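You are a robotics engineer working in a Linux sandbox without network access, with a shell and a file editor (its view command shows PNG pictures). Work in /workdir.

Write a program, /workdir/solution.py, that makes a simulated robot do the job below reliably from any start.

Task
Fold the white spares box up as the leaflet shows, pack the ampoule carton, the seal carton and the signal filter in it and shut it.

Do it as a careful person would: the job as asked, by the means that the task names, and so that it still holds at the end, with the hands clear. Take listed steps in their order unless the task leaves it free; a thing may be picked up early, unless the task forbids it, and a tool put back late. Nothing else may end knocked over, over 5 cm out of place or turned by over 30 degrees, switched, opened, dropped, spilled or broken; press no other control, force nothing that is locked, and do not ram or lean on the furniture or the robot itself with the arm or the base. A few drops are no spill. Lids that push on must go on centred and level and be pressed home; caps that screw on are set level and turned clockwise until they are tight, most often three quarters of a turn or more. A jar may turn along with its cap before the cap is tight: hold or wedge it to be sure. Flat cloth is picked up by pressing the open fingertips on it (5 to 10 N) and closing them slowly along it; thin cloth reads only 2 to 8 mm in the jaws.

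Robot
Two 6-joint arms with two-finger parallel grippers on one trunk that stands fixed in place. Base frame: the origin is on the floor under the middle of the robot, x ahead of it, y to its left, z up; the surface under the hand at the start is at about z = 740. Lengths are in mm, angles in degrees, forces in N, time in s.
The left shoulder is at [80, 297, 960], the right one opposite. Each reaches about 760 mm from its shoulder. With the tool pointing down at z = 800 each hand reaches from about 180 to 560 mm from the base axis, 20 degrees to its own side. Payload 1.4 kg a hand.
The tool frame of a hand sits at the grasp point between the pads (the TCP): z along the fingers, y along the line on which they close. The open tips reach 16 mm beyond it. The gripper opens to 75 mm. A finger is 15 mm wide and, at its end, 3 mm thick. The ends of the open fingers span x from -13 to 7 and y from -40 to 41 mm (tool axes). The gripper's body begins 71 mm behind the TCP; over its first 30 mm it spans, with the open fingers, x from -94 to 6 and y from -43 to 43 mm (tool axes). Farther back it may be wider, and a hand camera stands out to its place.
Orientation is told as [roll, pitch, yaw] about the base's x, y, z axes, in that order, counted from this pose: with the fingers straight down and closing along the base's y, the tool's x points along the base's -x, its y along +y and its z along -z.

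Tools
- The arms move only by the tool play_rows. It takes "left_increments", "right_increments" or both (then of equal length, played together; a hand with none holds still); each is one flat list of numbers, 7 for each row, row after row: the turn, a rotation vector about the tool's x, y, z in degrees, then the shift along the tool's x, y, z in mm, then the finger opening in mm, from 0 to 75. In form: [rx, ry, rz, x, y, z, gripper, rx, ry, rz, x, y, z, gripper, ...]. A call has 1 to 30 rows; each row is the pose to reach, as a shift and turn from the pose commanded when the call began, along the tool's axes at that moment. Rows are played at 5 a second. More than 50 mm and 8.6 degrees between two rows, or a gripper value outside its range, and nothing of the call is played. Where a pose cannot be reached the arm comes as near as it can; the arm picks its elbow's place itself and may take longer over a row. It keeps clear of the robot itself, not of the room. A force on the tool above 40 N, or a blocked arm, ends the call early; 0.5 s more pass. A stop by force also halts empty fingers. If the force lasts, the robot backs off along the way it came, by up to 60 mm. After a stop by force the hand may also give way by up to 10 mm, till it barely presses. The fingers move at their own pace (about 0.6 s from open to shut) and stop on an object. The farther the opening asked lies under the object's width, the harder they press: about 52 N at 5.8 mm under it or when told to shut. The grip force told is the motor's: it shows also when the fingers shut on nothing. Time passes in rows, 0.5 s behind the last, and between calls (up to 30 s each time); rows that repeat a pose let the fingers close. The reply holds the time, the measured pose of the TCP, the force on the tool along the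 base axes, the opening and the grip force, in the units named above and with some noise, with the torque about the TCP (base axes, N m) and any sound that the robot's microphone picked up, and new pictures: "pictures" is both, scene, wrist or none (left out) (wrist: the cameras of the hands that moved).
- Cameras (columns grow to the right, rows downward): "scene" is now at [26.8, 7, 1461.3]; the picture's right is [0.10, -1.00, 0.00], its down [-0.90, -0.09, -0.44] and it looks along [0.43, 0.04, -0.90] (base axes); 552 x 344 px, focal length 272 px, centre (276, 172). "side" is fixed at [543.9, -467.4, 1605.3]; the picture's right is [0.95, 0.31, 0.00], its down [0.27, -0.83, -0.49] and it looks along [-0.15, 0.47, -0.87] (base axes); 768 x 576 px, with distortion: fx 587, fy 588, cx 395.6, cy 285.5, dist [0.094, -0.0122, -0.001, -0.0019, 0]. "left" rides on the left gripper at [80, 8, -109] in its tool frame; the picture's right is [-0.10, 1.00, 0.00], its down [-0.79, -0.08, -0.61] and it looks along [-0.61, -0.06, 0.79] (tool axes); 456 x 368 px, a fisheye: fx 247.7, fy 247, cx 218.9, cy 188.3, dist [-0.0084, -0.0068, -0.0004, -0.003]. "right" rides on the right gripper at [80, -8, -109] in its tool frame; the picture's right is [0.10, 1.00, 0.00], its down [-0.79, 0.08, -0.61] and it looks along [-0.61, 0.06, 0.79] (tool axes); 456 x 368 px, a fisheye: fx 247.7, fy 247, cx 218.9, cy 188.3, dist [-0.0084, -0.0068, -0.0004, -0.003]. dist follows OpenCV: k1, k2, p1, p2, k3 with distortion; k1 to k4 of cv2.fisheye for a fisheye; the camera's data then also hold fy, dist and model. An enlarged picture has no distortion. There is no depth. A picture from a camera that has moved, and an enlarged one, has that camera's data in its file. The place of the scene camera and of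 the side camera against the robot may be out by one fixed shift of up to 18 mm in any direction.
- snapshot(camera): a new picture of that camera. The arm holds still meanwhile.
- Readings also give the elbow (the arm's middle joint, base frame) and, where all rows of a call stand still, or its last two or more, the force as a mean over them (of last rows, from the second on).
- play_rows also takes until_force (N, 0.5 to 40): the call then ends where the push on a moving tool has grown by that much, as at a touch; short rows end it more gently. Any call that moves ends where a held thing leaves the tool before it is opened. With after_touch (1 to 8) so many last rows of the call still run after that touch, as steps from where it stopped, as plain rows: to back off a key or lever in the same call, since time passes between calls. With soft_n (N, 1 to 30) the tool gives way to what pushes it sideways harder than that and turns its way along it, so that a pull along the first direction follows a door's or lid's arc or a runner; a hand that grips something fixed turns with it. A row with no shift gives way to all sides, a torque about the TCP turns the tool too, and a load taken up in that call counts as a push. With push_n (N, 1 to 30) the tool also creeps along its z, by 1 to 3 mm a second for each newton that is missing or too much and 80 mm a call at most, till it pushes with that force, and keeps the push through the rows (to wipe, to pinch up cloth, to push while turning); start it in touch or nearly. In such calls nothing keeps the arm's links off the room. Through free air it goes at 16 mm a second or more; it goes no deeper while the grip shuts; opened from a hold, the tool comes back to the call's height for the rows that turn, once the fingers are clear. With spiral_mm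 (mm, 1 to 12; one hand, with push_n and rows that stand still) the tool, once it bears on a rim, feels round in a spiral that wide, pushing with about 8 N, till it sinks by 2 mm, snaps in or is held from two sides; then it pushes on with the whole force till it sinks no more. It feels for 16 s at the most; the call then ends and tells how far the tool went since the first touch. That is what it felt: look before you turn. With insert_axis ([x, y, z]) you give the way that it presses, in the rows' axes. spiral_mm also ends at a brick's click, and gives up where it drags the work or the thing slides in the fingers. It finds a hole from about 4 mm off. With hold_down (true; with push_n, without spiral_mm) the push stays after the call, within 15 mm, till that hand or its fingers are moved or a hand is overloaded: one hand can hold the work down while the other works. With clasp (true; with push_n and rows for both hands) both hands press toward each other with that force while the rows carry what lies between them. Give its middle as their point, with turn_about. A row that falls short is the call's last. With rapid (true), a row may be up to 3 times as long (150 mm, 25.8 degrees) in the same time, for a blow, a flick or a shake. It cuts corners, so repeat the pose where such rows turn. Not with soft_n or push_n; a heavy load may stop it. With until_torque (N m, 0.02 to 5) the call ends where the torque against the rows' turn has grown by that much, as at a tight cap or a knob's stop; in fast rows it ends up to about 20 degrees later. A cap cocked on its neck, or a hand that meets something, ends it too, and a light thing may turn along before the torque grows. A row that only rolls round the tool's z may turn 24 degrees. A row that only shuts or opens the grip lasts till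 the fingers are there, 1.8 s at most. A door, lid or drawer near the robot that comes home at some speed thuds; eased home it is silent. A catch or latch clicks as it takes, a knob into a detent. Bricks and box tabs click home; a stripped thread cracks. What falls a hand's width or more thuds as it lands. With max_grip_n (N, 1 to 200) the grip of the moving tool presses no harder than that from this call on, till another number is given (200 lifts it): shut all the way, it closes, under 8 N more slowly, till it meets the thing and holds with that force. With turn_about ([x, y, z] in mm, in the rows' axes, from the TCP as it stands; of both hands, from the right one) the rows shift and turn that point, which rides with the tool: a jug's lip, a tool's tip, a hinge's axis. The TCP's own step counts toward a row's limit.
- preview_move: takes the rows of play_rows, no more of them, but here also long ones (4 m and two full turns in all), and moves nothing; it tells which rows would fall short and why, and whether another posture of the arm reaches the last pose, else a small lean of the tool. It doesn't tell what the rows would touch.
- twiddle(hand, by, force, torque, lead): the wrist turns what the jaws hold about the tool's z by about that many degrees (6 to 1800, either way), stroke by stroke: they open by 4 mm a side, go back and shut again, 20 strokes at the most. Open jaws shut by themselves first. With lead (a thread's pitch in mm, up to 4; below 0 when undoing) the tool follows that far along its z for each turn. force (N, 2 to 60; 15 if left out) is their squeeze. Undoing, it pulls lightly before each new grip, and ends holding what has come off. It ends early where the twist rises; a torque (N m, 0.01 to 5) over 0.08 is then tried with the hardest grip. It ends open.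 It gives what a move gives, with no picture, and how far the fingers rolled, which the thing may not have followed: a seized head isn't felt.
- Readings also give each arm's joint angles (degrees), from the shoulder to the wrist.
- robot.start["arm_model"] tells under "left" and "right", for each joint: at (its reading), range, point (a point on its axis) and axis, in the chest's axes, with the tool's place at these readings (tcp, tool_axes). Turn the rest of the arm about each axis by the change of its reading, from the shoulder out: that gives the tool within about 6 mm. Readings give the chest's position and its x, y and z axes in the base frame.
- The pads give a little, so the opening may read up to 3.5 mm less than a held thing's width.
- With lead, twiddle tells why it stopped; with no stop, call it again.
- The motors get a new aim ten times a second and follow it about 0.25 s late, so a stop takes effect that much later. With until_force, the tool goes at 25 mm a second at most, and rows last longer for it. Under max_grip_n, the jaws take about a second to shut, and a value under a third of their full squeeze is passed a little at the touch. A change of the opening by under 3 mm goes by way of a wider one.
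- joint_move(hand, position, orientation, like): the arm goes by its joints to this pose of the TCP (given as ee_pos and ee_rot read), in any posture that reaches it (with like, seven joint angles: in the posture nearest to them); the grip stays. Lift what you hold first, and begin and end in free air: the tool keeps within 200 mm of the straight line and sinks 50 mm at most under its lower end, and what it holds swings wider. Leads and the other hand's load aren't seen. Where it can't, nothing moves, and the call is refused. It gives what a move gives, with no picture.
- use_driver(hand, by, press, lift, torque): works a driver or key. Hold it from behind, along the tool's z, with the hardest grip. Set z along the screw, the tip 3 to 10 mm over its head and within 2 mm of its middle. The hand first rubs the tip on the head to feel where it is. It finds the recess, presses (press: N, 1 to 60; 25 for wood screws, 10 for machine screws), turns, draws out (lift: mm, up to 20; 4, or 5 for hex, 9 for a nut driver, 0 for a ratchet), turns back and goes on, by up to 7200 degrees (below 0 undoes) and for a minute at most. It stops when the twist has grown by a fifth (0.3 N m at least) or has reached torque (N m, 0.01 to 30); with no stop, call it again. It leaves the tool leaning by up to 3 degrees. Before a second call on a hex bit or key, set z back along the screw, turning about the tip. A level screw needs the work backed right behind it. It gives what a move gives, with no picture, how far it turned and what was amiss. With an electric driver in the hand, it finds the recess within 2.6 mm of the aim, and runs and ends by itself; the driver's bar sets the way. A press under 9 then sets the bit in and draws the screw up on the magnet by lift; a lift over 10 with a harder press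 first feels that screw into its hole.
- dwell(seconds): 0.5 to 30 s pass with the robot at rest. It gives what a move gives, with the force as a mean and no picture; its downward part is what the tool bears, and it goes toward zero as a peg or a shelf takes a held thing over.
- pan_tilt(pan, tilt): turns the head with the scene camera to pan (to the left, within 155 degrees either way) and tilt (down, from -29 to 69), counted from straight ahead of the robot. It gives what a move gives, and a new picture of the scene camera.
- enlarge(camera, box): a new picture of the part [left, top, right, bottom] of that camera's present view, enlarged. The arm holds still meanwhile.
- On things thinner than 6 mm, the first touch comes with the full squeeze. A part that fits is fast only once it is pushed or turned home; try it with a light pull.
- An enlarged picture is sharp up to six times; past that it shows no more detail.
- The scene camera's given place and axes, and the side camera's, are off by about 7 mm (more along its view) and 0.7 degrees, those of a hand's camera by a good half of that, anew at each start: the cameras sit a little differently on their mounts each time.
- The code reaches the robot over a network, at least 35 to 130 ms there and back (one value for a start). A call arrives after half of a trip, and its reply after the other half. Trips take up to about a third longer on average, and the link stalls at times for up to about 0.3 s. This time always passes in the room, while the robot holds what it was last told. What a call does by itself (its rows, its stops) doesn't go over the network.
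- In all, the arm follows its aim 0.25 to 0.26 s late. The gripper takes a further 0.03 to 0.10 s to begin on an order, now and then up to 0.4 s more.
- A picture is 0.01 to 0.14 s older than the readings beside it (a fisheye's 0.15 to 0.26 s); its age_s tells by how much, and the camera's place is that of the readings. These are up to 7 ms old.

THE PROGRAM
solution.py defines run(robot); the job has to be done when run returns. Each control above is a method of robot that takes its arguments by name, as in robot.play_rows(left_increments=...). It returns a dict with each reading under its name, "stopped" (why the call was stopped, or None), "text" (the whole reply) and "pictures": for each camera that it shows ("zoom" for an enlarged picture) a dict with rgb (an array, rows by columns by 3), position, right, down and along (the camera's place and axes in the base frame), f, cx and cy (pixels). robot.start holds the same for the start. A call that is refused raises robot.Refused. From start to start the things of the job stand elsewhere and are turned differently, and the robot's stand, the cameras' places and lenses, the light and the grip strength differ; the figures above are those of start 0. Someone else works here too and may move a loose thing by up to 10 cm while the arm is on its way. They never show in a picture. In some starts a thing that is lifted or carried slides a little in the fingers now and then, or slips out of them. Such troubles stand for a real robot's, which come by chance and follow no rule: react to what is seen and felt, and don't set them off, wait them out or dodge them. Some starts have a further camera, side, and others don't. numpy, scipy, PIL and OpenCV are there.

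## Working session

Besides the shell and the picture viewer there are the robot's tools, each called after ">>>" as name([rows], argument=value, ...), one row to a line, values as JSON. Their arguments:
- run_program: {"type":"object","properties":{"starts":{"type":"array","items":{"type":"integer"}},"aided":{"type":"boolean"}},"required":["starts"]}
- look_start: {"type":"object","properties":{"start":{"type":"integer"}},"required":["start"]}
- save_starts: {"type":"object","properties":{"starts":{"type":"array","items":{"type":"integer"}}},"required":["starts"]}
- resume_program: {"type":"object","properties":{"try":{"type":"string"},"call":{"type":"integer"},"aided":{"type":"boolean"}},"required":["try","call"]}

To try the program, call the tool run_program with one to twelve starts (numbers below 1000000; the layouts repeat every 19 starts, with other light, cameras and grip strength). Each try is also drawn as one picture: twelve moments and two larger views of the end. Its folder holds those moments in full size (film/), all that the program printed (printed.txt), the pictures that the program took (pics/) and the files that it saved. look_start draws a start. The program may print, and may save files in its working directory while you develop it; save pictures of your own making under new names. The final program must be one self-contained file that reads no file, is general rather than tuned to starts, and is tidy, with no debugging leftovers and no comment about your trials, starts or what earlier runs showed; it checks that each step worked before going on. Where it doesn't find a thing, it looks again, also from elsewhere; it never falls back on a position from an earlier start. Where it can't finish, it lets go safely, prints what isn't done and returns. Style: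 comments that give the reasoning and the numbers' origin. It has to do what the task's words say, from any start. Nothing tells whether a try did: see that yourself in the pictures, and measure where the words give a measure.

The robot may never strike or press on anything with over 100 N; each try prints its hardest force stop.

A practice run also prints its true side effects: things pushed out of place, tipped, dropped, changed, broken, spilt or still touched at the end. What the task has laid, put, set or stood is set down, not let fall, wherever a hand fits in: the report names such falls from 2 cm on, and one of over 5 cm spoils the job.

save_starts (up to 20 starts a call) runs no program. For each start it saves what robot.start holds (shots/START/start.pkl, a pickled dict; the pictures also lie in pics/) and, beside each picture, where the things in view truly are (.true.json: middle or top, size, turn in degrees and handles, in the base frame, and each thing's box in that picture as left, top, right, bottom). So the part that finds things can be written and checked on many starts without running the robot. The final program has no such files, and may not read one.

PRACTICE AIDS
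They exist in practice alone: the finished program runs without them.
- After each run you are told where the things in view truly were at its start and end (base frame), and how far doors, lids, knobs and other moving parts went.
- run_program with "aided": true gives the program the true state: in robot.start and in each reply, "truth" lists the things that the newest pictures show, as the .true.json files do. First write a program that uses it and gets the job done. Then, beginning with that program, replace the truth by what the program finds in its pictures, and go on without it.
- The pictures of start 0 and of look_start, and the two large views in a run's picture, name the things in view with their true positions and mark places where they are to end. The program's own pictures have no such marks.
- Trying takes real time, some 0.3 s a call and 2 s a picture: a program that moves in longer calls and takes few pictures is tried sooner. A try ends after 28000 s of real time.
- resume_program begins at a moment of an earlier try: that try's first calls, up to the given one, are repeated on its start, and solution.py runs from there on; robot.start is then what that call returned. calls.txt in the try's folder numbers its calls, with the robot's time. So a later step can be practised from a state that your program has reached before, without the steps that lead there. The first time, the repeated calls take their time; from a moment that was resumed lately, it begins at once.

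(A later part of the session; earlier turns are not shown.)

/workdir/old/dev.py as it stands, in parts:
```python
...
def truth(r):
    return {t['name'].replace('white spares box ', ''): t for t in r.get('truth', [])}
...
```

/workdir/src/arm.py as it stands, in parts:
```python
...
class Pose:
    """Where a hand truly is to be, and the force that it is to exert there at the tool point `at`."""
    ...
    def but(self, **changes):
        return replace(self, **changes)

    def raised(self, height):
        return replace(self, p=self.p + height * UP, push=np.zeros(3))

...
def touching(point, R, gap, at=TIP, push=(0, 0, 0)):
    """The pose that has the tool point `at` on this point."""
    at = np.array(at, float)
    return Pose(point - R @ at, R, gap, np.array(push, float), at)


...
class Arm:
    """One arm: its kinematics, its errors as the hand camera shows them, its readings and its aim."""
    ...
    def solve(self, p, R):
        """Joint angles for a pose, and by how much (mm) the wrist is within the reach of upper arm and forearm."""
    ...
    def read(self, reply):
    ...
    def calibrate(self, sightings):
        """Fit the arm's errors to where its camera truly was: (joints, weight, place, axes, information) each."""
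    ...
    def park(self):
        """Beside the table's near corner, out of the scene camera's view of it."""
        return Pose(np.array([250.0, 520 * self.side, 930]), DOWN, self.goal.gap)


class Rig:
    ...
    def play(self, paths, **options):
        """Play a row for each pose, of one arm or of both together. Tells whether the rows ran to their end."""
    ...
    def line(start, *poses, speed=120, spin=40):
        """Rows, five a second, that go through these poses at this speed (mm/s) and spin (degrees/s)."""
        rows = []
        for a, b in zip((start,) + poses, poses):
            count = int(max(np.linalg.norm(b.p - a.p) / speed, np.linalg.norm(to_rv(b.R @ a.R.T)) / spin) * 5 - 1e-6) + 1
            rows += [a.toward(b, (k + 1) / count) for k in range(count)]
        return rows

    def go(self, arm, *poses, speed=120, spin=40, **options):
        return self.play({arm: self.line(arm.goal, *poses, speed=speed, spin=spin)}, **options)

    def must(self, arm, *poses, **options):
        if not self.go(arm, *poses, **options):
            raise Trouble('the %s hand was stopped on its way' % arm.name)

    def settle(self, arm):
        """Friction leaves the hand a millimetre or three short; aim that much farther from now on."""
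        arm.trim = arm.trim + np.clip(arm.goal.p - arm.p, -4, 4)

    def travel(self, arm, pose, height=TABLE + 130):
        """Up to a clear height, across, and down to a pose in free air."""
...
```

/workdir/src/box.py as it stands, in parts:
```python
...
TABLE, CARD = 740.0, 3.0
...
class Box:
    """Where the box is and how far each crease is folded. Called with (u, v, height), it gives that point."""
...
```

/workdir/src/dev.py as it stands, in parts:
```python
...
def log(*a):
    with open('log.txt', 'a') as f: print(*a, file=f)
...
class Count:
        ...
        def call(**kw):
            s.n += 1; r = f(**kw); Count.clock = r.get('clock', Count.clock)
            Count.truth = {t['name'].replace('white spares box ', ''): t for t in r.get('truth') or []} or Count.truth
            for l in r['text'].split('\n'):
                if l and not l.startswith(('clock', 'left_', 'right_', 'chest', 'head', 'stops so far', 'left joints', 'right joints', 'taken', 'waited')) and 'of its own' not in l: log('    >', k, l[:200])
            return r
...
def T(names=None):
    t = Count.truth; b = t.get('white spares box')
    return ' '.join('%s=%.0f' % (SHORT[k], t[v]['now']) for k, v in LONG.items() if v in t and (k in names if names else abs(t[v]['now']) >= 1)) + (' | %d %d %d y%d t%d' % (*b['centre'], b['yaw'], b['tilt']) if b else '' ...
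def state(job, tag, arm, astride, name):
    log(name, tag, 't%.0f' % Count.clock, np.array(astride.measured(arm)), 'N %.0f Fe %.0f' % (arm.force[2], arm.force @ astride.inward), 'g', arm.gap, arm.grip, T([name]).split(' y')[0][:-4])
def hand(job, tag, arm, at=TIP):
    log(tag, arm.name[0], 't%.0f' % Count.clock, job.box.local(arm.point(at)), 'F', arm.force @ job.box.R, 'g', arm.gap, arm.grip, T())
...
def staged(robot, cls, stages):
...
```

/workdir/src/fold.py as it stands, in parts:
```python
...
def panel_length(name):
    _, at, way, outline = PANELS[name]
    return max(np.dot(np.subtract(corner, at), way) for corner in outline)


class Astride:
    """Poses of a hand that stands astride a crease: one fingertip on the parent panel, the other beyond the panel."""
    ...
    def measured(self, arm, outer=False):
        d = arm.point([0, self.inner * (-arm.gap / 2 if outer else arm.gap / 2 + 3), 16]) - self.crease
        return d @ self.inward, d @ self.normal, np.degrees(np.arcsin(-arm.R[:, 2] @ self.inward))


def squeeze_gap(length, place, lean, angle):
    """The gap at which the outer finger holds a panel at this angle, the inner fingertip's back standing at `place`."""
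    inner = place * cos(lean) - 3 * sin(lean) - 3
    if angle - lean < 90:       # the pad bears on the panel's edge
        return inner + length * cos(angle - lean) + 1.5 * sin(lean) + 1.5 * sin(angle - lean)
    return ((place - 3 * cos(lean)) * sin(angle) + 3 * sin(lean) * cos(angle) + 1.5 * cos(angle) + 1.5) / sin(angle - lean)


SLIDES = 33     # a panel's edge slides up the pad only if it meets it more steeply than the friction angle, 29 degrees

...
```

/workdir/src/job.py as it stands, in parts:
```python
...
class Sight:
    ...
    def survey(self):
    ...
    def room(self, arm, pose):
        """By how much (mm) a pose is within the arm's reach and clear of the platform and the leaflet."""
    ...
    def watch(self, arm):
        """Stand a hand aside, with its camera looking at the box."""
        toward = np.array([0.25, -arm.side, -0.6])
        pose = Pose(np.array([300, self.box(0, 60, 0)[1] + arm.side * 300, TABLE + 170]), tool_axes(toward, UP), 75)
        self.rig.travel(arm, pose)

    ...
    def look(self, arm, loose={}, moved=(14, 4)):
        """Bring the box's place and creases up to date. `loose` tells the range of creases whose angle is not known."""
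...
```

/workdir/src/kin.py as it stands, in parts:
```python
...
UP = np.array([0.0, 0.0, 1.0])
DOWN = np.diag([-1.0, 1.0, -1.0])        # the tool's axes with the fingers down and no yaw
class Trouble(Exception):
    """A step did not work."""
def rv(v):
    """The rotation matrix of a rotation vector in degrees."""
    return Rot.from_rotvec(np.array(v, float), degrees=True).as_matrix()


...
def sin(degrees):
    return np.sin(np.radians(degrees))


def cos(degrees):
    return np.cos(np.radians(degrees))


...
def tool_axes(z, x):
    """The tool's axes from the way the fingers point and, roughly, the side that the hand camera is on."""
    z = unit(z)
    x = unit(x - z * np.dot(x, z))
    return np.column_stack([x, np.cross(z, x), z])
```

```bash
cd /workdir; ./lg | cut -c1-200
```

```text
MARK s_cal 0 0
[385.9 -64.7 740. ] -2.061289868178547  | 379 -60 741 y-2 t0
misses [0.6 0.8 0.9 0.5 1.3 1.2 0.5 0.6 0.8 0.7 0.9 1.1] 
 [-0.3  1.1 -0.   1.3 -2.1 -4.3 -0.  -0.   0.   0.   0.2  0.  19.9 -4.   6.4  0.1 -1.1  0.2  4.5  1.9 -2.7  0.4 -0.   0. ]
misses [1.  0.6 0.5 1.  1.6 1.4 0.8 0.9 0.6 1.3 0.6 1.4] 
 [  0.1  -1.1   0.6  -6.    0.3  -1.8  -0.    0.    0.    0.1   0.2   0.  -12.8  -1.4   3.4  -0.3  -0.6   0.   -1.5   1.8   1.1  -0.2   0.4  -0.1]
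MARK s_near 83 128.1
  look1 235/239 386/393 230/230 [385.6 -63.6  -0.6] y-2.0    TRUE  | 379 -60 741 y-2 t0
side- edge -46.0 t136 [17.2  8.9 -6.3] N 2 Fe -2 g 60.6 0.7 s-=-0 | 381 -59
side- down t137 [16.7  5.5 -2.2] N 26 Fe -4 g 60.3 0.1 s-=0 | 381 -59
side- tip t139 [17.1  5.1 -1.8] N 25 Fe -7 g 59.6 6.0 s-=0 | 382 -59
side-  roll t141 [15.1  4.8  4.5] N 27 Fe -10 g 58.9 15.3 s-=8 | 382 -59
side-  roll t143 [14.7  4.9 10.5] N 27 Fe -10 g 58.5 12.3 s-=16 | 382 -59
side-  roll t145 [15.4  5.5 16.4] N 25 Fe -8 g 57.7 8.4 s-=23 | 382 -59
side-  roll t147 [15.1  5.7 24.6] N 25 Fe -7 g 56.5 11.5 s-=33 | 382 -59
side-  roll t150 [12.7  6.2 33.1] N 24 Fe -7 g 53.4 8.7 s-=41 | 382 -59
  look2 139/145 300/315 227/230 [389.  -61.3   0.3] y-1.5 s-=16   TRUE s-=16 | 382 -59 741 y-1 t0
side- again 16.1 t157 [24.2  4.8  2.7] N 28 Fe -0 g 73.0 0.0 s-=16 | 382 -59
side-  roll 63.3 t159 [22.8  4.8  8.6] N 26 Fe -5 g 67.0 12.0 s-=25 | 382 -59
side-  roll 63.3 t160 [22.9  4.7 17.3] N 24 Fe -3 g 65.2 9.1 s-=38 | 382 -59
side-  roll 60.0 t162 [20.3  5.3 25.6] N 24 Fe -4 g 60.9 5.4 s-=50 | 382 -59
side-  roll 56.6 t164 [18.7  5.4 33.9] N 24 Fe -3 g 55.6 0.2 s-=24 | 383 -59
side-  roll 56.6 t165 [18.3  5.6 35.7] N 23 Fe -4 g 55.6 0.0 s-=24 | 383 -59
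  look3 143/149 293/309 228/230 [389.  -61.6   0. ] y-1.4 s-=22   TRUE s-=24 | 383 -59 741 y-1 t0
side- again 22.1 t172 [26.2  4.5  2.5] N 26 Fe -0 g 74.3 0.1 s-=24 | 383 -59
side-  roll 63.9 t174 [25.3  5.   8.4] N 26 Fe -4 g 66.7 8.0 s-=33 | 382 -58
side-  roll 60.5 t175 [21.8  5.3 18.2] N 27 Fe -6 g 61.9 8.8 s-=48 | 382 -58
side-  roll 57.1 t177 [21.7  5.4 26.7] N 25 Fe -5 g 58.2 1.6 s-=60 | 382 -58
side-  roll 57.1 t178 [21.8  5.4 30. ] N 23 Fe -5 g 57.1 0.1 s-=65 | 382 -58
  look4 137/143 290/302 232/234 [388.8 -61.5   0. ] y-1.4 s-=28   TRUE s-=29 | 382 -58 741 y-1 t0
side- again 27.9 t185 [29.   4.8  2.1] N 26 Fe 2 g 74.7 0.0 s-=29 | 382 -58
side-  roll 65.0 t187 [28.1  4.9  8.6] N 24 Fe -2 g 69.1 12.6 s-=34 | 382 -58
side-  roll 61.6 t188 [24.6  5.1 17.6] N 27 Fe -4 g 64.6 9.5 s-=47 | 382 -58
side-  roll 58.1 t190 [21.4  5.1 25.9] N 23 Fe -3 g 58.6 4.8 s-=52 | 384 -57
side-  roll 51.4 t192 [17.6  5.7 35. ] N 23 Fe -5 g 52.2 4.0 s-=59 | 387 -57
side-  roll 51.4 t193 [17.8  6.  36.2] N 24 Fe -5 g 51.6 3.1 s-=60 | 387 -57
  look5 140/147 254/273 225/228 [394.1 -59.6   0.2] y-0.7 s-=29   TRUE s-=30 | 387 -57 741 y-1 t0
side- again 28.9 t200 [28.6  4.7  2.4] N 28 Fe -1 g 74.9 0.0 s-=30 | 387 -57
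side-  roll 64.1 t202 [28.1  4.8  8.5] N 25 Fe -3 g 66.1 11.0 s-=41 | 387 -57
side-  roll 60.7 t204 [27.   5.  16.3] N 25 Fe -4 g 60.8 0.8 s-=58 | 387 -57
side-  roll 57.5 t206 [26.6  5.4 23.7] N 26 Fe -5 g 57.1 0.2 s-=70 | 387 -57
side-  roll 50.8 t208 [25.1  5.3 32.5] N 22 Fe -4 g 50.7 0.1 s-=83 | 387 -57
side-  roll 50.8 t209 [24.6  5.9 33.5] N 24 Fe -6 g 49.4 0.1 s-=85 | 387 -57
  look6 128/138 229/244 228/234 [393.  -60.3  -0.3] y-0.6 s-=41   TRUE s-=43 | 387 -57 741 y-1 t0
side- again 41.2 t216 [35.9  5.   2.2] N 26 Fe 1 g 74.9 0.0 s-=43 | 387 -57
side-  roll 55.7 t217 [36.6  5.3  1.2] N 26 Fe -4 g 55.9 0.2 s-=62 | 386 -57
side-  roll 37.5 t219 [33.1  4.8  7.2] N 26 Fe -10 g 37.0 0.0 s-=91 | 387 -57
side-  roll 24.1 t221 [32.5  6.8 32.5] N 26 Fe -9 g 23.9 0.1 s-=134 | 387 -57
side-  roll 14.0 t222 [28.4  7.3 36.8] N 23 Fe -6 g 16.1 8.4 s-=142 | 387 -57
  look7 115/118 256/272 225/255 [393.4 -59.6   0.1] y-0.6 s-=75   TRUE s-=76 | 387 -57 741 y-1 t0
side- again 74.9 t230 [50.5  4.6  2.9] N 27 Fe -0 g 74.9 0.0 s-=76 | 387 -57
side-  roll 48.4 t232 [47.8  4.6 12.4] N 25 Fe -8 g 47.8 0.1 s-=104 | 386 -57
side-  roll 31.2 t233 [48.4  6.  34.7] N 23 Fe -7 g 31.5 0.5 s-=139 | 387 -57
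side-  roll 21.0 t234 [42.5  7.4 37. ] N 23 Fe -7 g 23.0 8.6 s-=146 | 387 -57
  look8 119/127 249/264 263/291 [393.8 -59.7  -0.3] y-0.7 s-=79   TRUE s-=81 fe-=-4 be-=-4 | 387 -57 741 y-1 t0
side- again 78.9 t241 [51.2  5.1  2.4] N 26 Fe -1 g 74.5 0.1 s-=81 | 387 -57
side-  roll 45.9 t243 [48.5  5.4 17.2] N 25 Fe -8 g 45.4 0.0 s-=116 | 386 -57
side-  roll 28.3 t244 [46.   7.8 35.5] N 28 Fe -11 g 28.6 5.1 s-=144 | 387 -56
side-  roll 10.2 t246 [37.4 12.5 38.3] N 25 Fe -6 g 12.6 9.4 s-=149 | 388 -57
  look9 114/125 250/275 209/258 [394.3 -59.5  -0.1] y-0.5 s-=84   TRUE s-=85 fe-=-9 be-=-10 | 388 -57 741 y0 t0
MARK s_far 182 251.8
  look10 206/223 298/321 159/183 [349.  -69.9  -0.4] y-0.5 s-=85   TRUE s-=85 fe-=-9 be-=-10 | 343 -67 741 y0 t0
  look11 215/239 306/331 373/483 [351.9 -70.1   0.6] y-0.7 s-=83   TRUE  | 343 -67 741 y0 t0
side+ edge -47.6 t269 [16.8  7.1 -6.4] N 4 Fe 6 g 61.8 1.0 s+=0 | 343 -67
side+ down t270 [16.   5.4 -2.8] N 28 Fe -4 g 61.3 0.0 s+=0 | 343 -67
side+ tip t273 [12.3  5.5 -1.3] N 28 Fe -11 g 57.6 0.1 s+=0 | 343 -67
side+  roll t275 [18.5  3.   3.8] N 26 Fe -5 g 55.2 14.6 s+=8 | 343 -67
side+  roll t276 [18.7  1.1  8.2] N 26 Fe -4 g 33.5 0.1 s+=0 | 343 -67
  look12 164/174 281/305 378/484 [348.6 -70.4  -0.2] y-0.6 s-=83   TRUE s-=85 | 341 -66 742 y0 t0
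  look13 217/240 307/332 390/487 [349.3 -69.8   0.7] y-0.7 s-=83   TRUE  | 341 -66 742 y0 t0
side+ edge -49.3 t288 [14.3  6.4 -5.4] N 5 Fe 2 g 60.9 0.7 s+=0 | 341 -66
side+ down t289 [13.   5.4 -2.4] N 28 Fe -7 g 60.7 0.0 s+=0 | 341 -66
side+ tip t291 [15.6  5.1 -2. ] N 27 Fe -3 g 57.5 0.1 s+=0 | 342 -67
side+  roll t293 [13.4  5.6  4.7] N 29 Fe -9 g 55.3 15.2 s+=7 | 341 -67
side+  roll t295 [13.7  4.1  8.7] N 27 Fe -8 g 28.8 0.1 s+=0 | 341 -67
  look14 168/180 281/305 380/487 [347.8 -70.7  -0.2] y-0.5 s-=83   TRUE s-=85 | 340 -66 741 y0 t0
  look15 219/246 309/334 386/489 [347.3 -70.8   0.7] y-0.7 s-=83   TRUE  | 340 -66 741 y0 t0
side+ edge -54.0 t306 [ 9.9  6.9 -4.3] N 4 Fe -7 g 61.1 0.9 s+=0 | 340 -66
side+ down t307 [15.9  6.8 -4.2] N 26 Fe 2 g 60.3 0.0 s+=0 | 340 -66
side+ tip t309 [11.2  5.4 -2.3] N 27 Fe -9 g 57.4 0.1 s+=0 | 340 -66
side+  roll t311 [12.5  5.4  4.1] N 28 Fe -10 g 54.4 13.8 s+=8 | 340 -66
side+  roll t313 [12.4  4.4 10.3] N 28 Fe -11 g 54.2 11.8 s+=15 | 340 -66
side+  roll t314 [14.5  1.9 16.1] N 28 Fe -7 g 53.6 8.8 s+=23 | 339 -66
side+  roll t317 [12.3  2.9 24.9] N 28 Fe -9 g 52.4 10.5 s+=32 | 339 -66
    > play_rows stopped in row 8 (right hand): the arm was blocked (hand on something outside); the commanded pose is now the measured one
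side+  roll t320 [ 1.   8.3 35.3] N -0 Fe 0 g 44.2 0.1 s+=16 | 337 -66
  look16 143/155 289/314 390/488 [344.  -68.6  -0.2] y-0.9 s-=83 s+=14   TRUE s+=16 | 336 -65 741 y-1 t0
side+ again 13.8 t328 [36.3  7.1 -1.5] N 28 Fe -1 g 74.5 0.1 s+=16 | 331 -63
side+  roll 71.6 t330 [35.9  5.6  8.8] N 29 Fe -4 g 70.7 0.1 s+=16 | 331 -63
side+  roll 71.6 t331 [36.4  4.1 18.5] N 27 Fe -6 g 70.1 0.0 s+=16 | 331 -63
side+  roll 68.3 t333 [36.6  3.3 26.4] N 26 Fe -6 g 67.7 0.1 s+=16 | 331 -63
side+  roll 64.8 t334 [35.6  4.  32.9] N 25 Fe -7 g 63.1 0.1 s+=16 | 331 -63
  look17 101/112 277/302 403/509 [327.3 -65.2   0. ] y-3.2 s-=83 s+=15   TRUE s-=85 s+=14 fe-=-10 | 322 -61 742 y-3 t0
side+ again 15.1 t342 [39.   6.4 -1.2] N 28 Fe -1 g 74.7 0.1 s+=14 | 315 -59
side+  roll 71.7 t343 [38.6  5.7  8.7] N 30 Fe -5 g 72.6 3.4 s+=29 | 315 -59
side+  roll 71.7 t345 [37.8  5.3 18.3] N 27 Fe -8 g 71.1 0.1 s+=39 | 315 -59
side+  roll 68.4 t346 [37.   5.9 27.6] N 26 Fe -7 g 66.5 0.0 s+=17 | 315 -59
side+  roll 65.2 t348 [36.3  6.4 33.3] N 26 Fe -8 g 63.5 0.0 s+=17 | 315 -59
  look18 112/125 281/303 406/519 [311.9 -61.2   0.2] y-5.8 s-=83 s+=11   TRUE s-=85 s+=14 fe-=-10 | 307 -57 741 y-6 t0
side+ again 11.5 t355 [40.6  6.1 -1.7] N 28 Fe -0 g 74.7 0.1 s+=13 | 300 -55
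side+  roll 71.7 t357 [38.4  5.3  8.8] N 29 Fe -6 g 72.5 3.0 s+=30 | 300 -55
side+  roll 71.7 t358 [38.4  4.9 18.4] N 29 Fe -5 g 71.6 0.1 s+=38 | 300 -55
side+  roll 71.7 t360 [37.5  6.1 28.7] N 25 Fe -8 g 70.4 0.0 s+=17 | 300 -55
side+  roll 68.2 t361 [36.9  6.8 33.4] N 25 Fe -8 g 66.2 0.1 s+=17 | 300 -55
  look19 117/124 285/302 399/467 [303.3 -58.2  -0.1] y-7.7 s-=83 s+=9   TRUE s-=84 s+=10 fe-=-10 | 297 -54 741 y-8 t0
  look20 223/236 344/362 436/505 [304.4 -57.6  -0. ] y-7.8 s-=83 s+=11   TRUE s+=14 | 297 -54 741 y-8 t0
side+ edge -55.6 t375 [ 8.9  7.4 -4.5] N 5 Fe -6 g 61.7 1.5 s+=14 | 297 -54
side+ down t376 [12.   6.4 -3.2] N 27 Fe 0 g 61.2 0.0 s+=14 | 297 -54
side+ tip t377 [10.5  5.6 -1.9] N 27 Fe -6 g 57.9 0.0 s+=14 | 298 -54
side+  roll t379 [8.9 5.6 4.5] N 28 Fe -8 g 50.9 13.7 s+=21 | 298 -54
side+  roll t381 [11.1  3.4 10.5] N 27 Fe -7 g 50.5 10.7 s+=29 | 298 -54
side+  roll t384 [ 9.9  3.  16.4] N 28 Fe -8 g 49.6 12.8 s+=35 | 297 -54
side+  roll t386 [ 9.2  3.1 24.5] N 27 Fe -8 g 48.8 8.3 s+=44 | 297 -54
side+  roll t388 [ 4.9  4.3 33.4] N 28 Fe -8 g 45.5 9.1 s+=52 | 297 -54
  look21 151/163 310/326 399/465 [302.7 -57.8  -0.1] y-7.9 s-=83 s+=21   TRUE s+=23 | 297 -53 741 y-8 t0
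side+ again 20.8 t396 [29.3  6.1  2.4] N 27 Fe -2 g 74.8 0.1 s+=23 | 297 -53
side+  roll 67.4 t397 [29.5  5.4  8.6] N 27 Fe -4 g 69.3 13.4 s+=32 | 297 -53
side+  roll 64.1 t399 [26.9  5.6 16.8] N 25 Fe -6 g 65.5 9.5 s+=45 | 297 -53
side+  roll 60.7 t401 [26.7  3.5 24.8] N 24 Fe -3 g 61.4 4.5 s+=48 | 295 -52
side+  roll 57.4 t403 [23.2  6.1 32.7] N 26 Fe -5 g 58.1 1.2 s+=57 | 295 -52
side+  roll 57.4 t404 [23.   5.4 34.2] N 26 Fe -6 g 57.5 0.1 s+=59 | 295 -52
  look22 143/155 287/305 382/443 [300.4 -56.2  -0.3] y-8.1 s-=83 s+=24   TRUE s-=84 s+=28 | 295 -52 741 y-8 t0
side+ again 23.9 t411 [29.5  5.9  2.4] N 26 Fe -1 g 74.3 0.0 s+=28 | 295 -52
side+  roll 66.7 t413 [29.6  5.5  8.8] N 27 Fe -3 g 70.1 13.8 s+=28 | 295 -52
side+  roll 63.3 t415 [24.7  5.8 18. ] N 26 Fe -6 g 64.5 8.2 s+=41 | 294 -52
side+  roll 60.0 t417 [23.2  6.1 26. ] N 26 Fe -4 g 60.4 5.1 s+=52 | 294 -52
side+  roll 56.4 t419 [21.   6.2 33.5] N 24 Fe -6 g 58.4 8.0 s+=53 | 293 -51
  look23 144/155 289/307 375/433 [298.8 -55.7  -0. ] y-8.4 s-=84 s+=27   TRUE s-=84 s+=28 | 293 -51 741 y-8 t0
MARK end 324 425.1
```

```bash
cd /workdir
python3 - <<'E'
s=open('src/fold.py').read()
a=s.index("SLIDES = ")
s=s[:a]+'''SLIDES = 32     # a panel's edge slides up the pad only if it meets it more steeply than the friction angle, 29 degrees


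class Folder(Sight):
    def start_fold(self, arm, name, along, turned):
        """Lift a flat panel's edge by pinching it against the parent panel and leaning over."""
        rig, length = self.rig, panel_length(name)
        gap = length + 16
        astride = Astride(self.box, name, along, turned)
        rig.must(arm, astride.pose(-length - 6, 30, -6, gap, outer=True), astride.pose(-length - 6, 8, -6, gap, outer=True), speed=80)
        rig.settle(arm)
        rig.must(arm, astride.pose(-length - 6, 0, -6, gap, outer=True), astride.pose(-length - 6, 0, -6, gap, 4, 0, 1, True),
                 astride.pose(-length + 1, 0, -6, gap, 3, 2, 1, True), speed=30)
        arm.trim = np.zeros(3)
        edge = astride.measured(arm, outer=True)[0]
        level = -np.degrees(CARD / gap)
        rig.must(arm, astride.pose(edge, 0, level, gap, 26, 2, 0.45, True))
        state(self, 'down %.1f' % edge, arm, astride, name)  # DEV
        place = astride.measured(arm)[0]
        rig.must(arm, astride.pose(place, CARD, level, gap, 26, 5, 0.25))
        rig.play({arm: [arm.goal.but(gap=0)] * 4}, max_grip_n=13)
        state(self, 'tip', arm, astride, name)  # DEV
        self.lean_over(arm, astride, [(5, 26, 7), (12, 26, 7), (20, 23, 7), (30, 20, 6)], length - 12, 6)

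    def lean_over(self, arm, astride, stages, slipped, spin):
        """Lean the pinching hand through stages of (lean, press, shove), unless the fingers shut to `slipped`."""
        place = astride.measured(arm)[0]
        for lean, press, shove in stages:
            place += 0.3 * (astride.measured(arm)[0] - place)
            self.rig.must(arm, astride.pose(place, CARD, lean, arm.gap, press, shove).but(gap=0), spin=spin)
            state(self, ' roll', arm, astride, self.name)  # DEV
            if arm.gap < slipped:
                break
        self.let_go(arm, astride)

    def let_go(self, arm, astride):
        """Open by steps with the inner fingertip still down, so that the spring of the card cannot throw the blank."""
        place, _, lean = astride.measured(arm)
        opening = [astride.pose(place, CARD, lean, min(75, arm.gap + more), press) for more, press in ((8, 16), (20, 14), (35, 12), (75, 8))]
        self.rig.play({arm: opening + self.rig.line(opening[-1], astride.pose(place, CARD, 8, 75, 8), astride.pose(place, 12, 4, 75))},
                      max_grip_n=200)

    def fold_on(self, arm, name, along, turned, angle):
        """Fold a panel that is already raised farther, to this angle if it goes."""
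        rig, length, now = self.rig, panel_length(name), self.box.angle[name]
        astride = Astride(self.box, name, along, turned)
        place = min(length + 8, 74 - length * cos(now) - 1.5 * sin(now))      # leaves the outer pad 4 mm from the edge
        rig.must(arm, astride.pose(place, 12, 2, 75), astride.pose(place, 7, 2, 75), speed=60)
        rig.settle(arm)
        rig.must(arm, astride.pose(place, CARD, 2, 75), astride.pose(place, CARD, 2, 75, 22), speed=40)
        arm.trim = np.zeros(3)
        place = astride.measured(arm)[0]
        state(self, 'again %.1f' % now, arm, astride, name)  # DEV
        if now < SLIDES:
            # The edge would jam on the pad, so it is lifted by leaning, with the fingers just keeping hold of it.
            rig.play({arm: [astride.pose(place, CARD, 2, 75, 22, 4).but(gap=0)] * 6}, max_grip_n=G2)
            state(self, ' shut', arm, astride, name)  # DEV
            return self.lean_over(arm, astride, [(12, 21, 5), (23, 20, 5), (33, 19, 5)], 25, 8)
        poses = [arm.goal]
        for fold in np.arange(now, angle + 0.5):
            # From 120 degrees on the outer fingertip rides on the panel, at three quarters of its length.
            ridden = np.degrees(np.arctan2(0.75 * length * sin(fold), place - 3 + 0.75 * length * cos(fold)))
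            lean = min(np.clip((fold - 80) * 0.65, 2, 33), ridden)
            gap = max(0, squeeze_gap(length, place, lean, fold) - 1.5)
            pose = astride.pose(place, CARD, lean, gap, 25, np.interp(fold, [now, now + 30, 140, 170], [2, 6, 6, 3]),
                                np.interp(fold, [70, 130, 170], [0, 0.35, 0.85]))
            if gap < poses[-1].gap - 3.2:
                poses.append(pose)
        rows = rig.line(*poses, pose.but(gap=poses[-1].gap), spin=30)
        if not rig.play({arm: rows + rows[-1:] * 3}, max_grip_n=30):
            raise Trouble('the fold was stopped')
        state(self, ' fold %.0f gap %.1f' % (angle, arm.goal.gap), arm, astride, name)  # DEV
        self.let_go(arm, astride)

    def withdraw(self, arm):
        """After a stop: open, draw back along the fingers, stand the hand upright and lift it."""
        arm.trim = np.zeros(3)
        self.rig.go(arm, Pose(arm.p - 8 * arm.R[:, 2], arm.R, 75), Pose(arm.p + 25 * UP, tool_axes(-UP, arm.R[:, 0]), 75), max_grip_n=200)
        self.rig.travel(arm, arm.goal.raised(50), height=0)

    def crease(self, arm, name, along, turned, rest):
        """Fold a flat panel over so far that it springs back to rest at this angle."""
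        over, above = 15 + rest / 0.6, False
        self.name = name  # DEV
        for _ in range(16):
            if self.box.angle[name] > rest - 3:
                break
            if not above:
                self.rig.travel(arm, Astride(self.box, name, along, turned).pose(15, 55, 0, 75))
                self.look(arm)
            now, above = self.box.angle[name], True
            try:
                if now < 11:
                    self.start_fold(arm, name, along, turned)
                else:
                    self.fold_on(arm, name, along, turned, over)
            except Trouble:
                self.withdraw(arm)
                above = False
            self.look(arm, {name: (max(0, now - 4), 110)})
            if now >= 60:
                over = min(175, over + (rest - self.box.angle[name]) / 0.6)
        self.rig.go(arm, arm.goal.raised(70))
G2 = 4
'''
open('src/fold.py','w').write(s)
s=open('src/dev.py').read()
s=s.replace("'g', arm.gap, arm.grip, T([name]).split","'g', arm.gap, arm.grip, 'lag %.0f' % np.linalg.norm(arm.sent[0] - arm.told[0]), T([name]).split")
open('src/dev.py','w').write(s)
E
cat > exp.py <<'E'
def carry(J,a,u,v,yaw0,x,y,yaw):
    F=J.box; G=Box(x,y,yaw,F.angle); R=rv([0,0,yaw0])@DOWN; rig=J.rig
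    rig.travel(a,Pose(F(u,v,85),F.R@R,45)); rig.go(a,Pose(F(u,v,38),F.R@R,45),Pose(F(u,v,38),F.R@R,0))
    rig.go(a,Pose(G(u,v,40),G.R@R,0),Pose(G(u,v,38),G.R@R,0),speed=80); rig.go(a,a.goal.but(gap=45)); rig.go(a,a.goal.raised(70)); J.box=G; J.look(a)
def s_cal(J):
    J.survey(); log(J.box.o,J.box.yaw,T())
    for a in J.rig.arms: J.calibrate(a)
    J.watch(J.rig.arms[0])
def s_near(J): J.crease(J.rig.arms[1],'side-',-35,-1,82)
def s_far(J):
    R=J.rig.arms[1]
    carry(J,R,-101.5,0,90,360,-70,0)
    J.crease(R,'side+',50,1,82)
def press(J,a,u,v,R,gap,N=20):
    P=touching(J.box(u,v,CARD),R,gap); J.rig.travel(a,P.raised(15)); J.rig.must(a,P,P.but(push=-N*UP),speed=60)
def release(J,a):
    J.rig.must(a,a.goal.raised(3),a.goal.raised(100))
def ear(J,a,name,yaw0,lag):
    su,sv=(1 if name[-1]=='+' else -1),(1 if name[0]=='b' else -1); rig=J.rig
    def pose(phi,h,g):
        B=J.box; return Pose(B(su*102.5,sv*78,h)+rv(UP*su*sv*phi)@B.R@[0,sv*33,0],B.R@rv(UP*(yaw0+su*sv*max(phi,lag)))@DOWN,g)
    log(name,'room',[round(J.room(a,pose(p,44,0))) for p in (0,50,100,150)])
    p0=J.box.angle[name]
    rig.travel(a,pose(p0,100,40)); rig.must(a,pose(p0,44,40))
    rig.play({a:[pose(p,44,40 if p<lag else 0) for p in np.arange(p0,151,7.5)]+[pose(150,44,0)]*5}); hand(J,name,a)
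    rig.play({a:[pose(p,44,0) for p in np.arange(150,79,-7.5)]+[pose(82,44,30)]*2+[pose(82,70,30),pose(82,100,30),pose(82,130,30)]})
    J.look(a,{name:(40,110)})
def s_ears(J):
    L,R=J.rig.arms; B=J.box
    press(J,L,0,105,B.R@rv([-15,0,0])@rv([0,0,-90])@DOWN,75)
    ear(J,R,'front ear-',-90,30); ear(J,R,'front ear+',90,0)
    J.rig.travel(R,R.park()); release(J,L); J.rig.travel(L,L.park()); B=J.box
    press(J,R,0,-115,B.R@rv([15,0,0])@rv([0,0,90])@DOWN,50)
    ear(J,L,'back ear-',90,35); ear(J,L,'back ear+',-90,0)
    release(J,R); J.rig.travel(R,R.park()); J.watch(L)
def run(robot): staged(robot,Folder,[s_cal,s_near,s_far,s_ears])
E
./mk 32:s_far
```

```text
try runs/032_start16 call 182
```

>>> resume_program(try="runs/032_start16", call=182, aided=true)

```text
start 16: the program crashed; ended at 561 s after 211 calls; force stops 3, the hardest at 40 N; side effects: none; picture: runs/033_start16/film.png
truly, at the start (base frame, mm): white spares box middle [379.0, -60.0, 741.0], turned -2.0 degrees; ampoule carton middle [331.0, -437.0, 750.0], turned -107.0 degrees; white spares box inside top [379.0, -58.0, 743.0], turned -2.0 degrees; seal carton middle [614.0, -366.0, 750.0], turned -179.0 degrees; signal filter middle [469.0, 313.0, 750.0], turned 12.0 degrees; white spares box inner wall middle [374.0, -219.0, 741.0], turned to -0.0 degrees (shut 90.0, open 0.0); white spares box wall top middle [374.0, -193.0, 741.0], turned to -0.0 degrees (shut 90.0, open 0.0); white spares box lid flap middle [389.0, 243.0, 741.0], turned to 0.0 degrees (shut 90.0, open 0.0); white spares box left front ear middle [250.0, -163.0, 741.0], turned to -0.0 degrees (shut 90.0, open 0.0); white spares box front wall middle [375.0, -165.0, 741.0], turned to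 -0.0 degrees (shut 90.0, open 0.0); white spares box left side middle [253.0, -55.0, 741.0], turned to 0.0 degrees (shut 90.0, open 0.0); white spares box right front ear middle [501.0, -171.0, 741.0], turned to -0.0 degrees (shut 90.0, open 0.0); white spares box lid middle [386.0, 147.0, 741.0], turned to 0.0 degrees (shut 90.0, open 0.0); white spares box left lid wing middle [271.0, 154.0, 741.0], turned to 0.0 degrees (shut 90.0, open 0.0); white spares box right side middle [505.0, -64.0, 741.0], turned to 0.0 degrees (shut 90.0, open 0.0); white spares box right lid wing middle [502.0, 146.0, 741.0], turned to 0.0 degrees (shut 90.0, open 0.0)
truly, at the end (base frame, mm): white spares box middle [207.0, 15.0, 741.0], turned -16.0 degrees; ampoule carton middle [331.0, -437.0, 750.0], turned -107.0 degrees; white spares box inside top [208.0, 17.0, 743.0], turned -16.0 degrees; seal carton middle [614.0, -366.0, 750.0], turned -179.0 degrees; signal filter middle [469.0, 313.0, 750.0], turned 12.0 degrees; white spares box back wall middle [237.0, 117.0, 742.0], turned to 0.0 degrees (shut 90.0, open 0.0); white spares box right side middle [326.0, -20.0, 751.0], turned to 22.2 degrees (shut 90.0, open 0.0); white spares box right front ear middle [295.0, -123.0, 751.0], turned to 0.5 degrees (shut 90.0, open 0.0); white spares box left back ear middle [132.0, 147.0, 765.0], turned to -9.6 degrees (shut 90.0, open 0.0); white spares box lid middle [266.0, 213.0, 742.0], turned to -0.0 degrees (shut 90.0, open 0.0); white spares box right back ear middle [356.0, 81.0, 751.0], turned to 0.4 degrees (shut 90.0, open 0.0); white spares box left side middle [107.0, 45.0, 765.0], turned to 82.8 degrees (shut 90.0, open 0.0); white spares box left lid wing middle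 [156.0, 249.0, 742.0], turned to 0.1 degrees (shut 90.0, open 0.0); white spares box right lid wing middle [377.0, 183.0, 742.0], turned to 0.2 degrees (shut 90.0, open 0.0); white spares box front wall middle [177.0, -86.0, 742.0], turned to 0.7 degrees (shut 90.0, open 0.0); white spares box wall top middle [170.0, -113.0, 742.0], turned to -0.0 degrees (shut 90.0, open 0.0)
truly, parts that move: white spares box inner wall turns from 90 (shut) to 0 (open) degrees: -0 at the start, -0 to -0 on the way, 0 at the end; white spares box wall top turns from 90 (shut) to 0 (open) degrees: -0 at the start, -0 to 0.1 on the way, -0 at the end; white spares box lid flap turns from 90 (shut) to 0 (open) degrees: 0 at the start, 0 to 0 on the way, 0 at the end; white spares box left front ear turns from 90 (shut) to 0 (open) degrees: -0 at the start, -29.2 to 0.6 on the way, -9.5 at the end; white spares box front wall turns from 90 (shut) to 0 (open) degrees: -0 at the start, -0 to 1 on the way, 0.7 at the end; white spares box left side turns from 90 (shut) to 0 (open) degrees: 0 at the start, 0 to 149.2 on the way, 82.8 at the end; white spares box right front ear turns from 90 (shut) to 0 (open) degrees: -0 at the start, -0 to 1.7 on the way, 0.5 at the end; white spares box lid turns from 90 (shut) to 0 (open) degrees: 0 at the start, -0.2 to 0.1 on the way, -0 at the end
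Traceback (most recent call last):
  File "solution.py", line 1072, in run
    def run(robot): staged(robot,Folder,[s_cal,s_near,s_far,s_ears])
                    ~~~~~~^^^^^^^^^^^^^^^^^^^^^^^^^^^^^^^^^^^^^^^^^^
  File "solution.py", line 1035, in staged
    f(job)
    ~^^^^^
  File "solution.py", line 1066, in s_ears
    press(J,L,0,105,B.R@rv([-15,0,0])@rv([0,0,-90])@DOWN,75)
    ~~~~~^^^^^^^^^^^^^^^^^^^^^^^^^^^^^^^^^^^^^^^^^^^^^^^^^^^
  File "solution.py", line 1051, in press
    P=touching(J.box(u,v,CARD),R,gap); J.rig.travel(a,P.raised(15)); J.rig.must(a,P,P.but(push=-N*UP),speed=60)
                                       ~~~~~~~~~~~~^^^^^^^^^^^^^^^^
  File "solution.py", line 644, in travel
    raise Trouble('the %s hand was stopped on its way' % arm.name)
<run_path>.Trouble: the left hand was stopped on its way
```

```bash
cd /workdir; ./lg | cut -c1-200
```

```text
  look1 207/223 310/334 172/205 [364.9 -69.5  -0.3] y-0.5 s-=84   TRUE s-=85 fe-=-9 be-=-10 | 358 -66 742 y0 t0
  look2 203/213 311/334 360/474 [368.  -69.3   0.1] y-0.6 s-=83   TRUE s-=85 | 358 -66 742 y0 t0
side+ down -48.2 t270 [26.2  9.6 -3.9] N 28 Fe 3 g 63.7 0.1 lag 98 s+=-0 | 358 -67
side+ tip t277 [-13.3   5.9  -0.6] N 28 Fe -4 g 0.0 6.2 lag 107 s+=-0 | 356 -65
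side+  roll t279 [-11.7   2.2   4.4] N 27 Fe -8 g 0.0 2.5 lag 129 s+=-0 | 356 -65
  look3 147/156 299/322 376/469 [363.2 -65.8  -0.1] y-0.9 s-=82   TRUE fe+=1 | 351 -64 742 y-1 t0
side+ down -48.6 t289 [18.4  6.9 -2.5] N 27 Fe -3 g 63.5 0.0 lag 98 s+=0 | 351 -64
side+ tip t296 [18.   5.8 -3.2] N 27 Fe -3 g 56.4 10.7 lag 102 s+=0 | 353 -64
side+  roll t298 [16.5  6.3  5.1] N 28 Fe -11 g 56.0 8.8 lag 118 s+=9 | 352 -64
side+  roll t299 [19.1  3.  11.2] N 26 Fe -9 g 55.3 15.1 lag 129 s+=17 | 352 -64
side+  roll t301 [17.5  5.6 19.9] N 27 Fe -7 g 54.4 10.3 lag 137 s+=27 | 352 -64
side+  roll t304 [15.8  6.  28. ] N 22 Fe -3 g 21.9 0.0 lag 121 s+=8 | 353 -63
  look4 157/169 294/319 372/479 [359.4 -66.8  -0.1] y-1.1 s-=83 s+=7   TRUE s-=85 s+=8 fe+=1 | 352 -63 741 y-1 t0
side+ down -43.5 t313 [20.9  6.1 -2.5] N 27 Fe -4 g 63.7 0.2 lag 95 s+=8 | 351 -63
side+ tip t320 [21.5  6.3 -2.9] N 28 Fe -3 g 62.2 8.4 lag 101 s+=7 | 351 -63
side+  roll t322 [21.8  6.   4.7] N 28 Fe -8 g 61.3 13.1 lag 114 s+=17 | 351 -63
side+  roll t324 [23.   3.  11.2] N 26 Fe -8 g 60.5 16.6 lag 126 s+=27 | 351 -63
side+  roll t326 [20.3  6.6 20.2] N 24 Fe -9 g 58.9 8.2 lag 134 s+=38 | 351 -63
side+  roll t329 [12.7  7.2 30.6] N 22 Fe -7 g 44.2 6.4 lag 131 s+=38 | 342 -60
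  look5 154/166 309/332 384/495 [349.4 -63.   -0. ] y-2.2 s-=83 s+=15   TRUE s+=17 fe+=1 | 341 -59 741 y-2 t0
side+ again 14.5 t336 [28.3  5.6  1.7] N 21 Fe 1 g 74.7 0.0 lag 65 s+=17 | 341 -59
side+  shut t338 [29.3  4.9  1.4] N 23 Fe -5 g 69.7 6.4 lag 77 s+=17 | 342 -59
side+  roll t341 [24.1  5.2 12.1] N 22 Fe -4 g 57.5 9.0 lag 95 s+=23 | 336 -57
side+  roll t343 [17.1  5.6 22.6] N 18 Fe -6 g 25.6 0.0 lag 105 s+=19 | 333 -55
side+  roll t345 [16.4  5.7 32.4] N 18 Fe -5 g 0.0 44.1 lag 115 s+=19 | 334 -55
  look6 160/172 307/329 402/508 [340.4 -58.8  -0. ] y-3.1 s-=82 s+=17   TRUE s+=19 fe+=1 | 333 -55 742 y-3 t0
side+ again 16.7 t352 [29.3  5.7  1.7] N 23 Fe -0 g 74.7 0.0 lag 61 s+=19 | 333 -55
side+  shut t354 [29.   4.9  1.7] N 22 Fe -5 g 69.7 7.3 lag 75 s+=20 | 333 -55
    > play_rows stopped in row 7 (right hand): the force on the tool passed its limit at 40 N (the readings are from after the stop); the commanded pose is now the measured one
  look7 204/225 352/376 439/546 [334.3 -55.3   0.2] y-4.0 s-=83 s+=16   TRUE s+=18 | 327 -52 741 y-4 t0
  look8 190/201 338/362 420/523 [334.3 -55.4   0.1] y-4.0 s-=82 s+=16   TRUE s+=18 | 327 -52 741 y-4 t0
side+ again 15.8 t371 [29.2  5.8  1.5] N 24 Fe -0 g 75.0 0.1 lag 62 s+=18 | 327 -52
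side+  shut t373 [30.   4.9  1.3] N 22 Fe -4 g 70.2 7.5 lag 73 s+=18 | 327 -52
side+  roll t375 [25.   5.3 12.1] N 22 Fe -8 g 62.2 3.3 lag 90 s+=29 | 323 -50
side+  roll t377 [22.7  5.7 23.3] N 22 Fe -6 g 56.2 3.8 lag 106 s+=42 | 321 -49
side+  roll t380 [18.   6.1 33.8] N 17 Fe -6 g 44.8 3.2 lag 113 s+=43 | 313 -46
  look9 151/165 305/328 403/512 [319.5 -50.7   0.2] y-5.3 s-=82 s+=19   TRUE s+=22 | 313 -46 741 y-5 t0
side+ again 19.4 t388 [31.1  5.2  1.9] N 23 Fe 1 g 74.8 0.1 lag 57 s+=22 | 313 -46
side+  shut t390 [22.7  4.9  2.6] N 22 Fe -7 g 62.1 16.2 lag 70 s+=23 | 311 -45
side+  roll t392 [19.2  4.8 11.3] N 21 Fe -6 g 53.0 3.5 lag 87 s+=32 | 308 -43
side+  roll t394 [15.5  5.6 23.8] N 22 Fe -6 g 46.4 7.6 lag 103 s+=42 | 304 -42
side+  roll t396 [14.8  6.  33.9] N 21 Fe -6 g 45.6 4.2 lag 111 s+=53 | 304 -42
  look10 153/166 301/322 406/518 [310.2 -46.   -0. ] y-6.5 s-=82 s+=21   TRUE s+=23 | 304 -42 741 y-6 t0
side+ again 21.4 t404 [31.1  5.4  2. ] N 22 Fe -1 g 74.6 0.1 lag 54 s+=23 | 304 -42
side+  shut t406 [30.8  5.5  1.8] N 23 Fe -3 g 72.0 8.3 lag 68 s+=23 | 304 -42
side+  roll t409 [26.1  4.8 11.8] N 23 Fe -5 g 62.6 5.8 lag 82 s+=32 | 300 -40
side+  roll t411 [22.1  5.4 23.3] N 22 Fe -5 g 53.0 5.2 lag 96 s+=37 | 295 -37
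side+  roll t413 [19.3  6.  34.2] N 20 Fe -6 g 49.2 4.9 lag 105 s+=48 | 294 -36
  look11 149/163 300/318 370/431 [299.7 -41.   -0.1] y-7.7 s-=82 s+=21   TRUE s+=24 | 294 -36 741 y-8 t0
side+ again 21.4 t420 [29.4  5.3  2. ] N 24 Fe 0 g 74.6 0.0 lag 52 s+=24 | 294 -36
side+  shut t423 [23.5  5.6  2.1] N 23 Fe -3 g 62.9 0.2 lag 67 s+=24 | 291 -35
side+  roll t426 [15.1  4.9 12.2] N 15 Fe -9 g 49.9 8.2 lag 83 s+=29 | 286 -32
side+  roll t428 [12.4  5.8 24. ] N 22 Fe -7 g 43.9 3.6 lag 98 s+=39 | 284 -31
side+  roll t430 [12.7  5.8 33.8] N 21 Fe -6 g 44.0 2.5 lag 104 s+=49 | 284 -31
  look12 147/162 292/324 333/371 [290.3 -35.   -0.1] y-8.8 s-=83 s+=21   TRUE s+=23 | 284 -31 741 y-9 t0
side+ again 21.0 t437 [26.7  5.3  2.6] N 21 Fe -3 g 74.7 0.0 lag 51 s+=23 | 284 -31
side+  shut t440 [19.9  4.6  2. ] N 22 Fe -6 g 57.6 8.0 lag 62 s+=24 | 281 -29
    > play_rows stopped in row 7 (right hand): the force on the tool passed its limit at 40 N (the readings are from after the stop); the commanded pose is now the measured one
  look13 208/224 327/361 324/349 [282.2 -30.3   0. ] y-9.9 s-=84 s+=23   TRUE s-=83 s+=24 | 276 -26 742 y-10 t0
  look14 187/199 310/344 325/350 [283.3 -30.3  -0. ] y-9.9 s-=84 s+=23   TRUE s-=83 s+=24 | 276 -26 742 y-10 t0
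side+ again 22.9 t456 [30.2  5.2  1.7] N 25 Fe -1 g 75.1 0.1 lag 51 s+=24 | 276 -26
side+  shut t458 [30.   5.1  1.5] N 22 Fe -4 g 70.2 7.3 lag 60 s+=24 | 276 -26
side+  roll t460 [25.4  4.7 11.6] N 20 Fe -5 g 61.4 9.4 lag 75 s+=34 | 273 -25
side+  roll t462 [20.3  5.4 23.7] N 19 Fe -6 g 52.8 3.2 lag 89 s+=40 | 269 -22
side+  roll t464 [17.3  6.1 32.4] N 18 Fe -4 g 28.6 0.0 lag 87 s+=24 | 263 -19
  look15 143/161 276/321 267/279 [269.4 -23.3  -0. ] y-11.3 s-=84 s+=22   TRUE s-=83 s+=24 | 263 -19 741 y-11 t0
side+ again 22.1 t471 [28.7  5.2  2.3] N 22 Fe -0 g 74.7 0.0 lag 47 s+=24 | 263 -19
side+  shut t473 [28.2  5.2  1.8] N 22 Fe -4 g 69.4 3.9 lag 58 s+=24 | 263 -19
side+  roll t476 [18.6  4.8 12.3] N 21 Fe -6 g 54.0 0.2 lag 72 s+=24 | 255 -14
side+  roll t479 [15.3  5.2 24.2] N 18 Fe -7 g 44.7 7.3 lag 85 s+=34 | 251 -12
side+  roll t481 [15.2  5.9 33.8] N 20 Fe -8 g 44.1 6.1 lag 91 s+=44 | 251 -12
  look16 138/162 250/319 248/249 [257.4 -16.6  -0.1] y-12.5 s-=83 s+=20   TRUE s+=21 | 251 -12 741 y-12 t0
side+ again 20.0 t488 [28.4  5.1  2.4] N 24 Fe 1 g 74.5 0.0 lag 46 s+=21 | 251 -12
side+  shut t491 [21.5  5.4  1.8] N 23 Fe -3 g 59.1 7.3 lag 56 s+=22 | 248 -10
side+  roll t493 [15.8  4.8 12. ] N 22 Fe -6 g 49.5 5.4 lag 71 s+=32 | 245 -8
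side+  roll t495 [13.   5.3 23.3] N 20 Fe -6 g 44.0 7.3 lag 82 s+=38 | 241 -6
side+  roll t497 [12.   6.6 33.7] N 21 Fe -7 g 43.5 7.1 lag 88 s+=48 | 241 -6
  look17 132/165 241/320 245/247 [247.4 -10.6  -0. ] y-13.7 s-=84 s+=20   TRUE s+=22 | 241 -6 741 y-13 t0
side+ again 20.1 t505 [29.   5.   2.4] N 22 Fe -0 g 74.5 0.0 lag 44 s+=22 | 241 -6
side+  shut t506 [28.   5.2  1.8] N 22 Fe -3 g 69.7 7.0 lag 53 s+=22 | 241 -6
side+  roll t509 [22.6  4.7 12.1] N 20 Fe -3 g 59.6 0.1 lag 66 s+=25 | 236 -2
side+  roll t511 [16.4  4.8 23.6] N 18 Fe -7 g 47.8 4.7 lag 75 s+=32 | 231 1
side+  roll t513 [16.6  5.8 33.7] N 19 Fe -7 g 44.4 7.8 lag 81 s+=40 | 227 3
  look18 122/165 222/318 240/240 [233.4  -2.3  -0. ] y-15.0 s-=84 s+=20   TRUE s+=22 | 227 3 741 y-15 t0
side+ again 20.3 t521 [28.4  4.7  2.4] N 24 Fe 0 g 74.4 0.1 lag 42 s+=22 | 227 3
    > play_rows stopped in row 6 (right hand): the force on the tool passed its limit at 40 N (the readings are from after the stop); the commanded pose is now the measured one
side+  shut t524 [22.1  5.6  2.1] N 1 Fe 1 g 60.2 0.0 lag 0 s+=22 | 224 5
side+  roll t526 [13.3  4.8 12. ] N 23 Fe -6 g 43.8 6.5 lag 62 s+=30 | 218 9
side+  roll t528 [12.9  5.3 24.3] N 24 Fe -7 g 43.8 5.2 lag 75 s+=42 | 218 9
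side+  roll t530 [12.9  5.8 33.7] N 21 Fe -7 g 43.6 3.8 lag 78 s+=52 | 217 9
  look19 115/162 200/310 238/238 [223.8   4.4  -0.1] y-16.1 s-=84 s+=23   TRUE s+=24 | 218 9 741 y-16 t0
side+ again 23.3 t537 [29.1  5.   2.4] N 24 Fe -0 g 74.9 0.1 lag 40 s+=24 | 218 9
side+  shut t540 [24.   4.6  1.9] N 23 Fe -4 g 61.1 11.1 lag 48 s+=26 | 216 11
side+  roll t542 [15.9  5.1 12.3] N 22 Fe -6 g 50.6 2.9 lag 63 s+=28 | 211 14
side+  roll t545 [11.1  5.5 24.7] N 19 Fe -8 g 43.8 7.9 lag 73 s+=38 | 208 15
side+  roll t547 [11.9  6.2 34. ] N 19 Fe -8 g 43.8 6.9 lag 78 s+=48 | 207 15
  look20 115/165 185/314 233/233 [213.6  10.4  -0.1] y-16.7 s-=84 s+=22   TRUE s+=22 | 207 15 741 y-16 t0
MARK s_ears 391 552.8
    > play_rows left hand out of reach, approached as far as the arm can: row 2 (row 2: the arm would meet the robot's body; short by 26.0 mm and 0.0 degrees)
```

```bash
cd /workdir
cat > t_ramp.py <<'E'
def s_near(J):
    a=J.rig.arms[1]; rig=J.rig
    P=Pose(np.array([337.,-440,TABLE+19]),rv([0,0,73])@DOWN,75)
    def z(tag,t0):
        r=rig.call('snapshot',camera='right'); log(tag,'dt %.2f'%(t1[0]-t0),a.gap,a.grip,Count.truth.get('ampoule carton',{}).get('centre'))
    t1=[0]
    def play(tag,rows,**k):
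        t0=rig.call('dwell',seconds=.5)['clock']; rig.play({a:rows},**k); t1[0]=Count.clock; z(tag,t0)
    def pick():
        rig.travel(a,P.raised(40),height=0); rig.go(a,P); play('shut',[P.but(gap=46.5)]*3); play('lift',[P.but(gap=46.5).raised(h) for h in (5,10,15)])
    pick(); Q=a.goal
    play('still',[Q.raised(.1*k) for k in range(8)])
    play('ramp',[Q.raised(.1*k).but(gap=46.5-.6*(k+1)) for k in range(8)])
    rig.go(a,P.but(gap=a.goal.gap)); rig.go(a,P); pick()
    play('jump+ramp',[Q.raised(.1*k).but(gap=43.3-.4*k) for k in range(8)])
    rig.go(a,P.but(gap=a.goal.gap)); rig.go(a,P); pick()
    play('one',[Q.raised(.1*k).but(gap=45.5) for k in range(8)])
    rig.go(a,P.but(gap=a.goal.gap)); rig.go(a,P); rig.go(a,P.raised(60))
    Q=a.goal.but(gap=60); rig.go(a,Q)
    play('air still',[Q.raised(.1*k) for k in range(8)])
    play('air ramp',[Q.raised(.1*k).but(gap=60-.6*(k+1)) for k in range(8)])
    play('air one',[Q.raised(.3).but(gap=54)])
    play('air same',[Q.raised(.6).but(gap=54)])
def run(robot): staged(robot,Folder,[s_near])
E
./mk t_ramp.py 32:s_near
```

```text
try runs/032_start16 call 83
```

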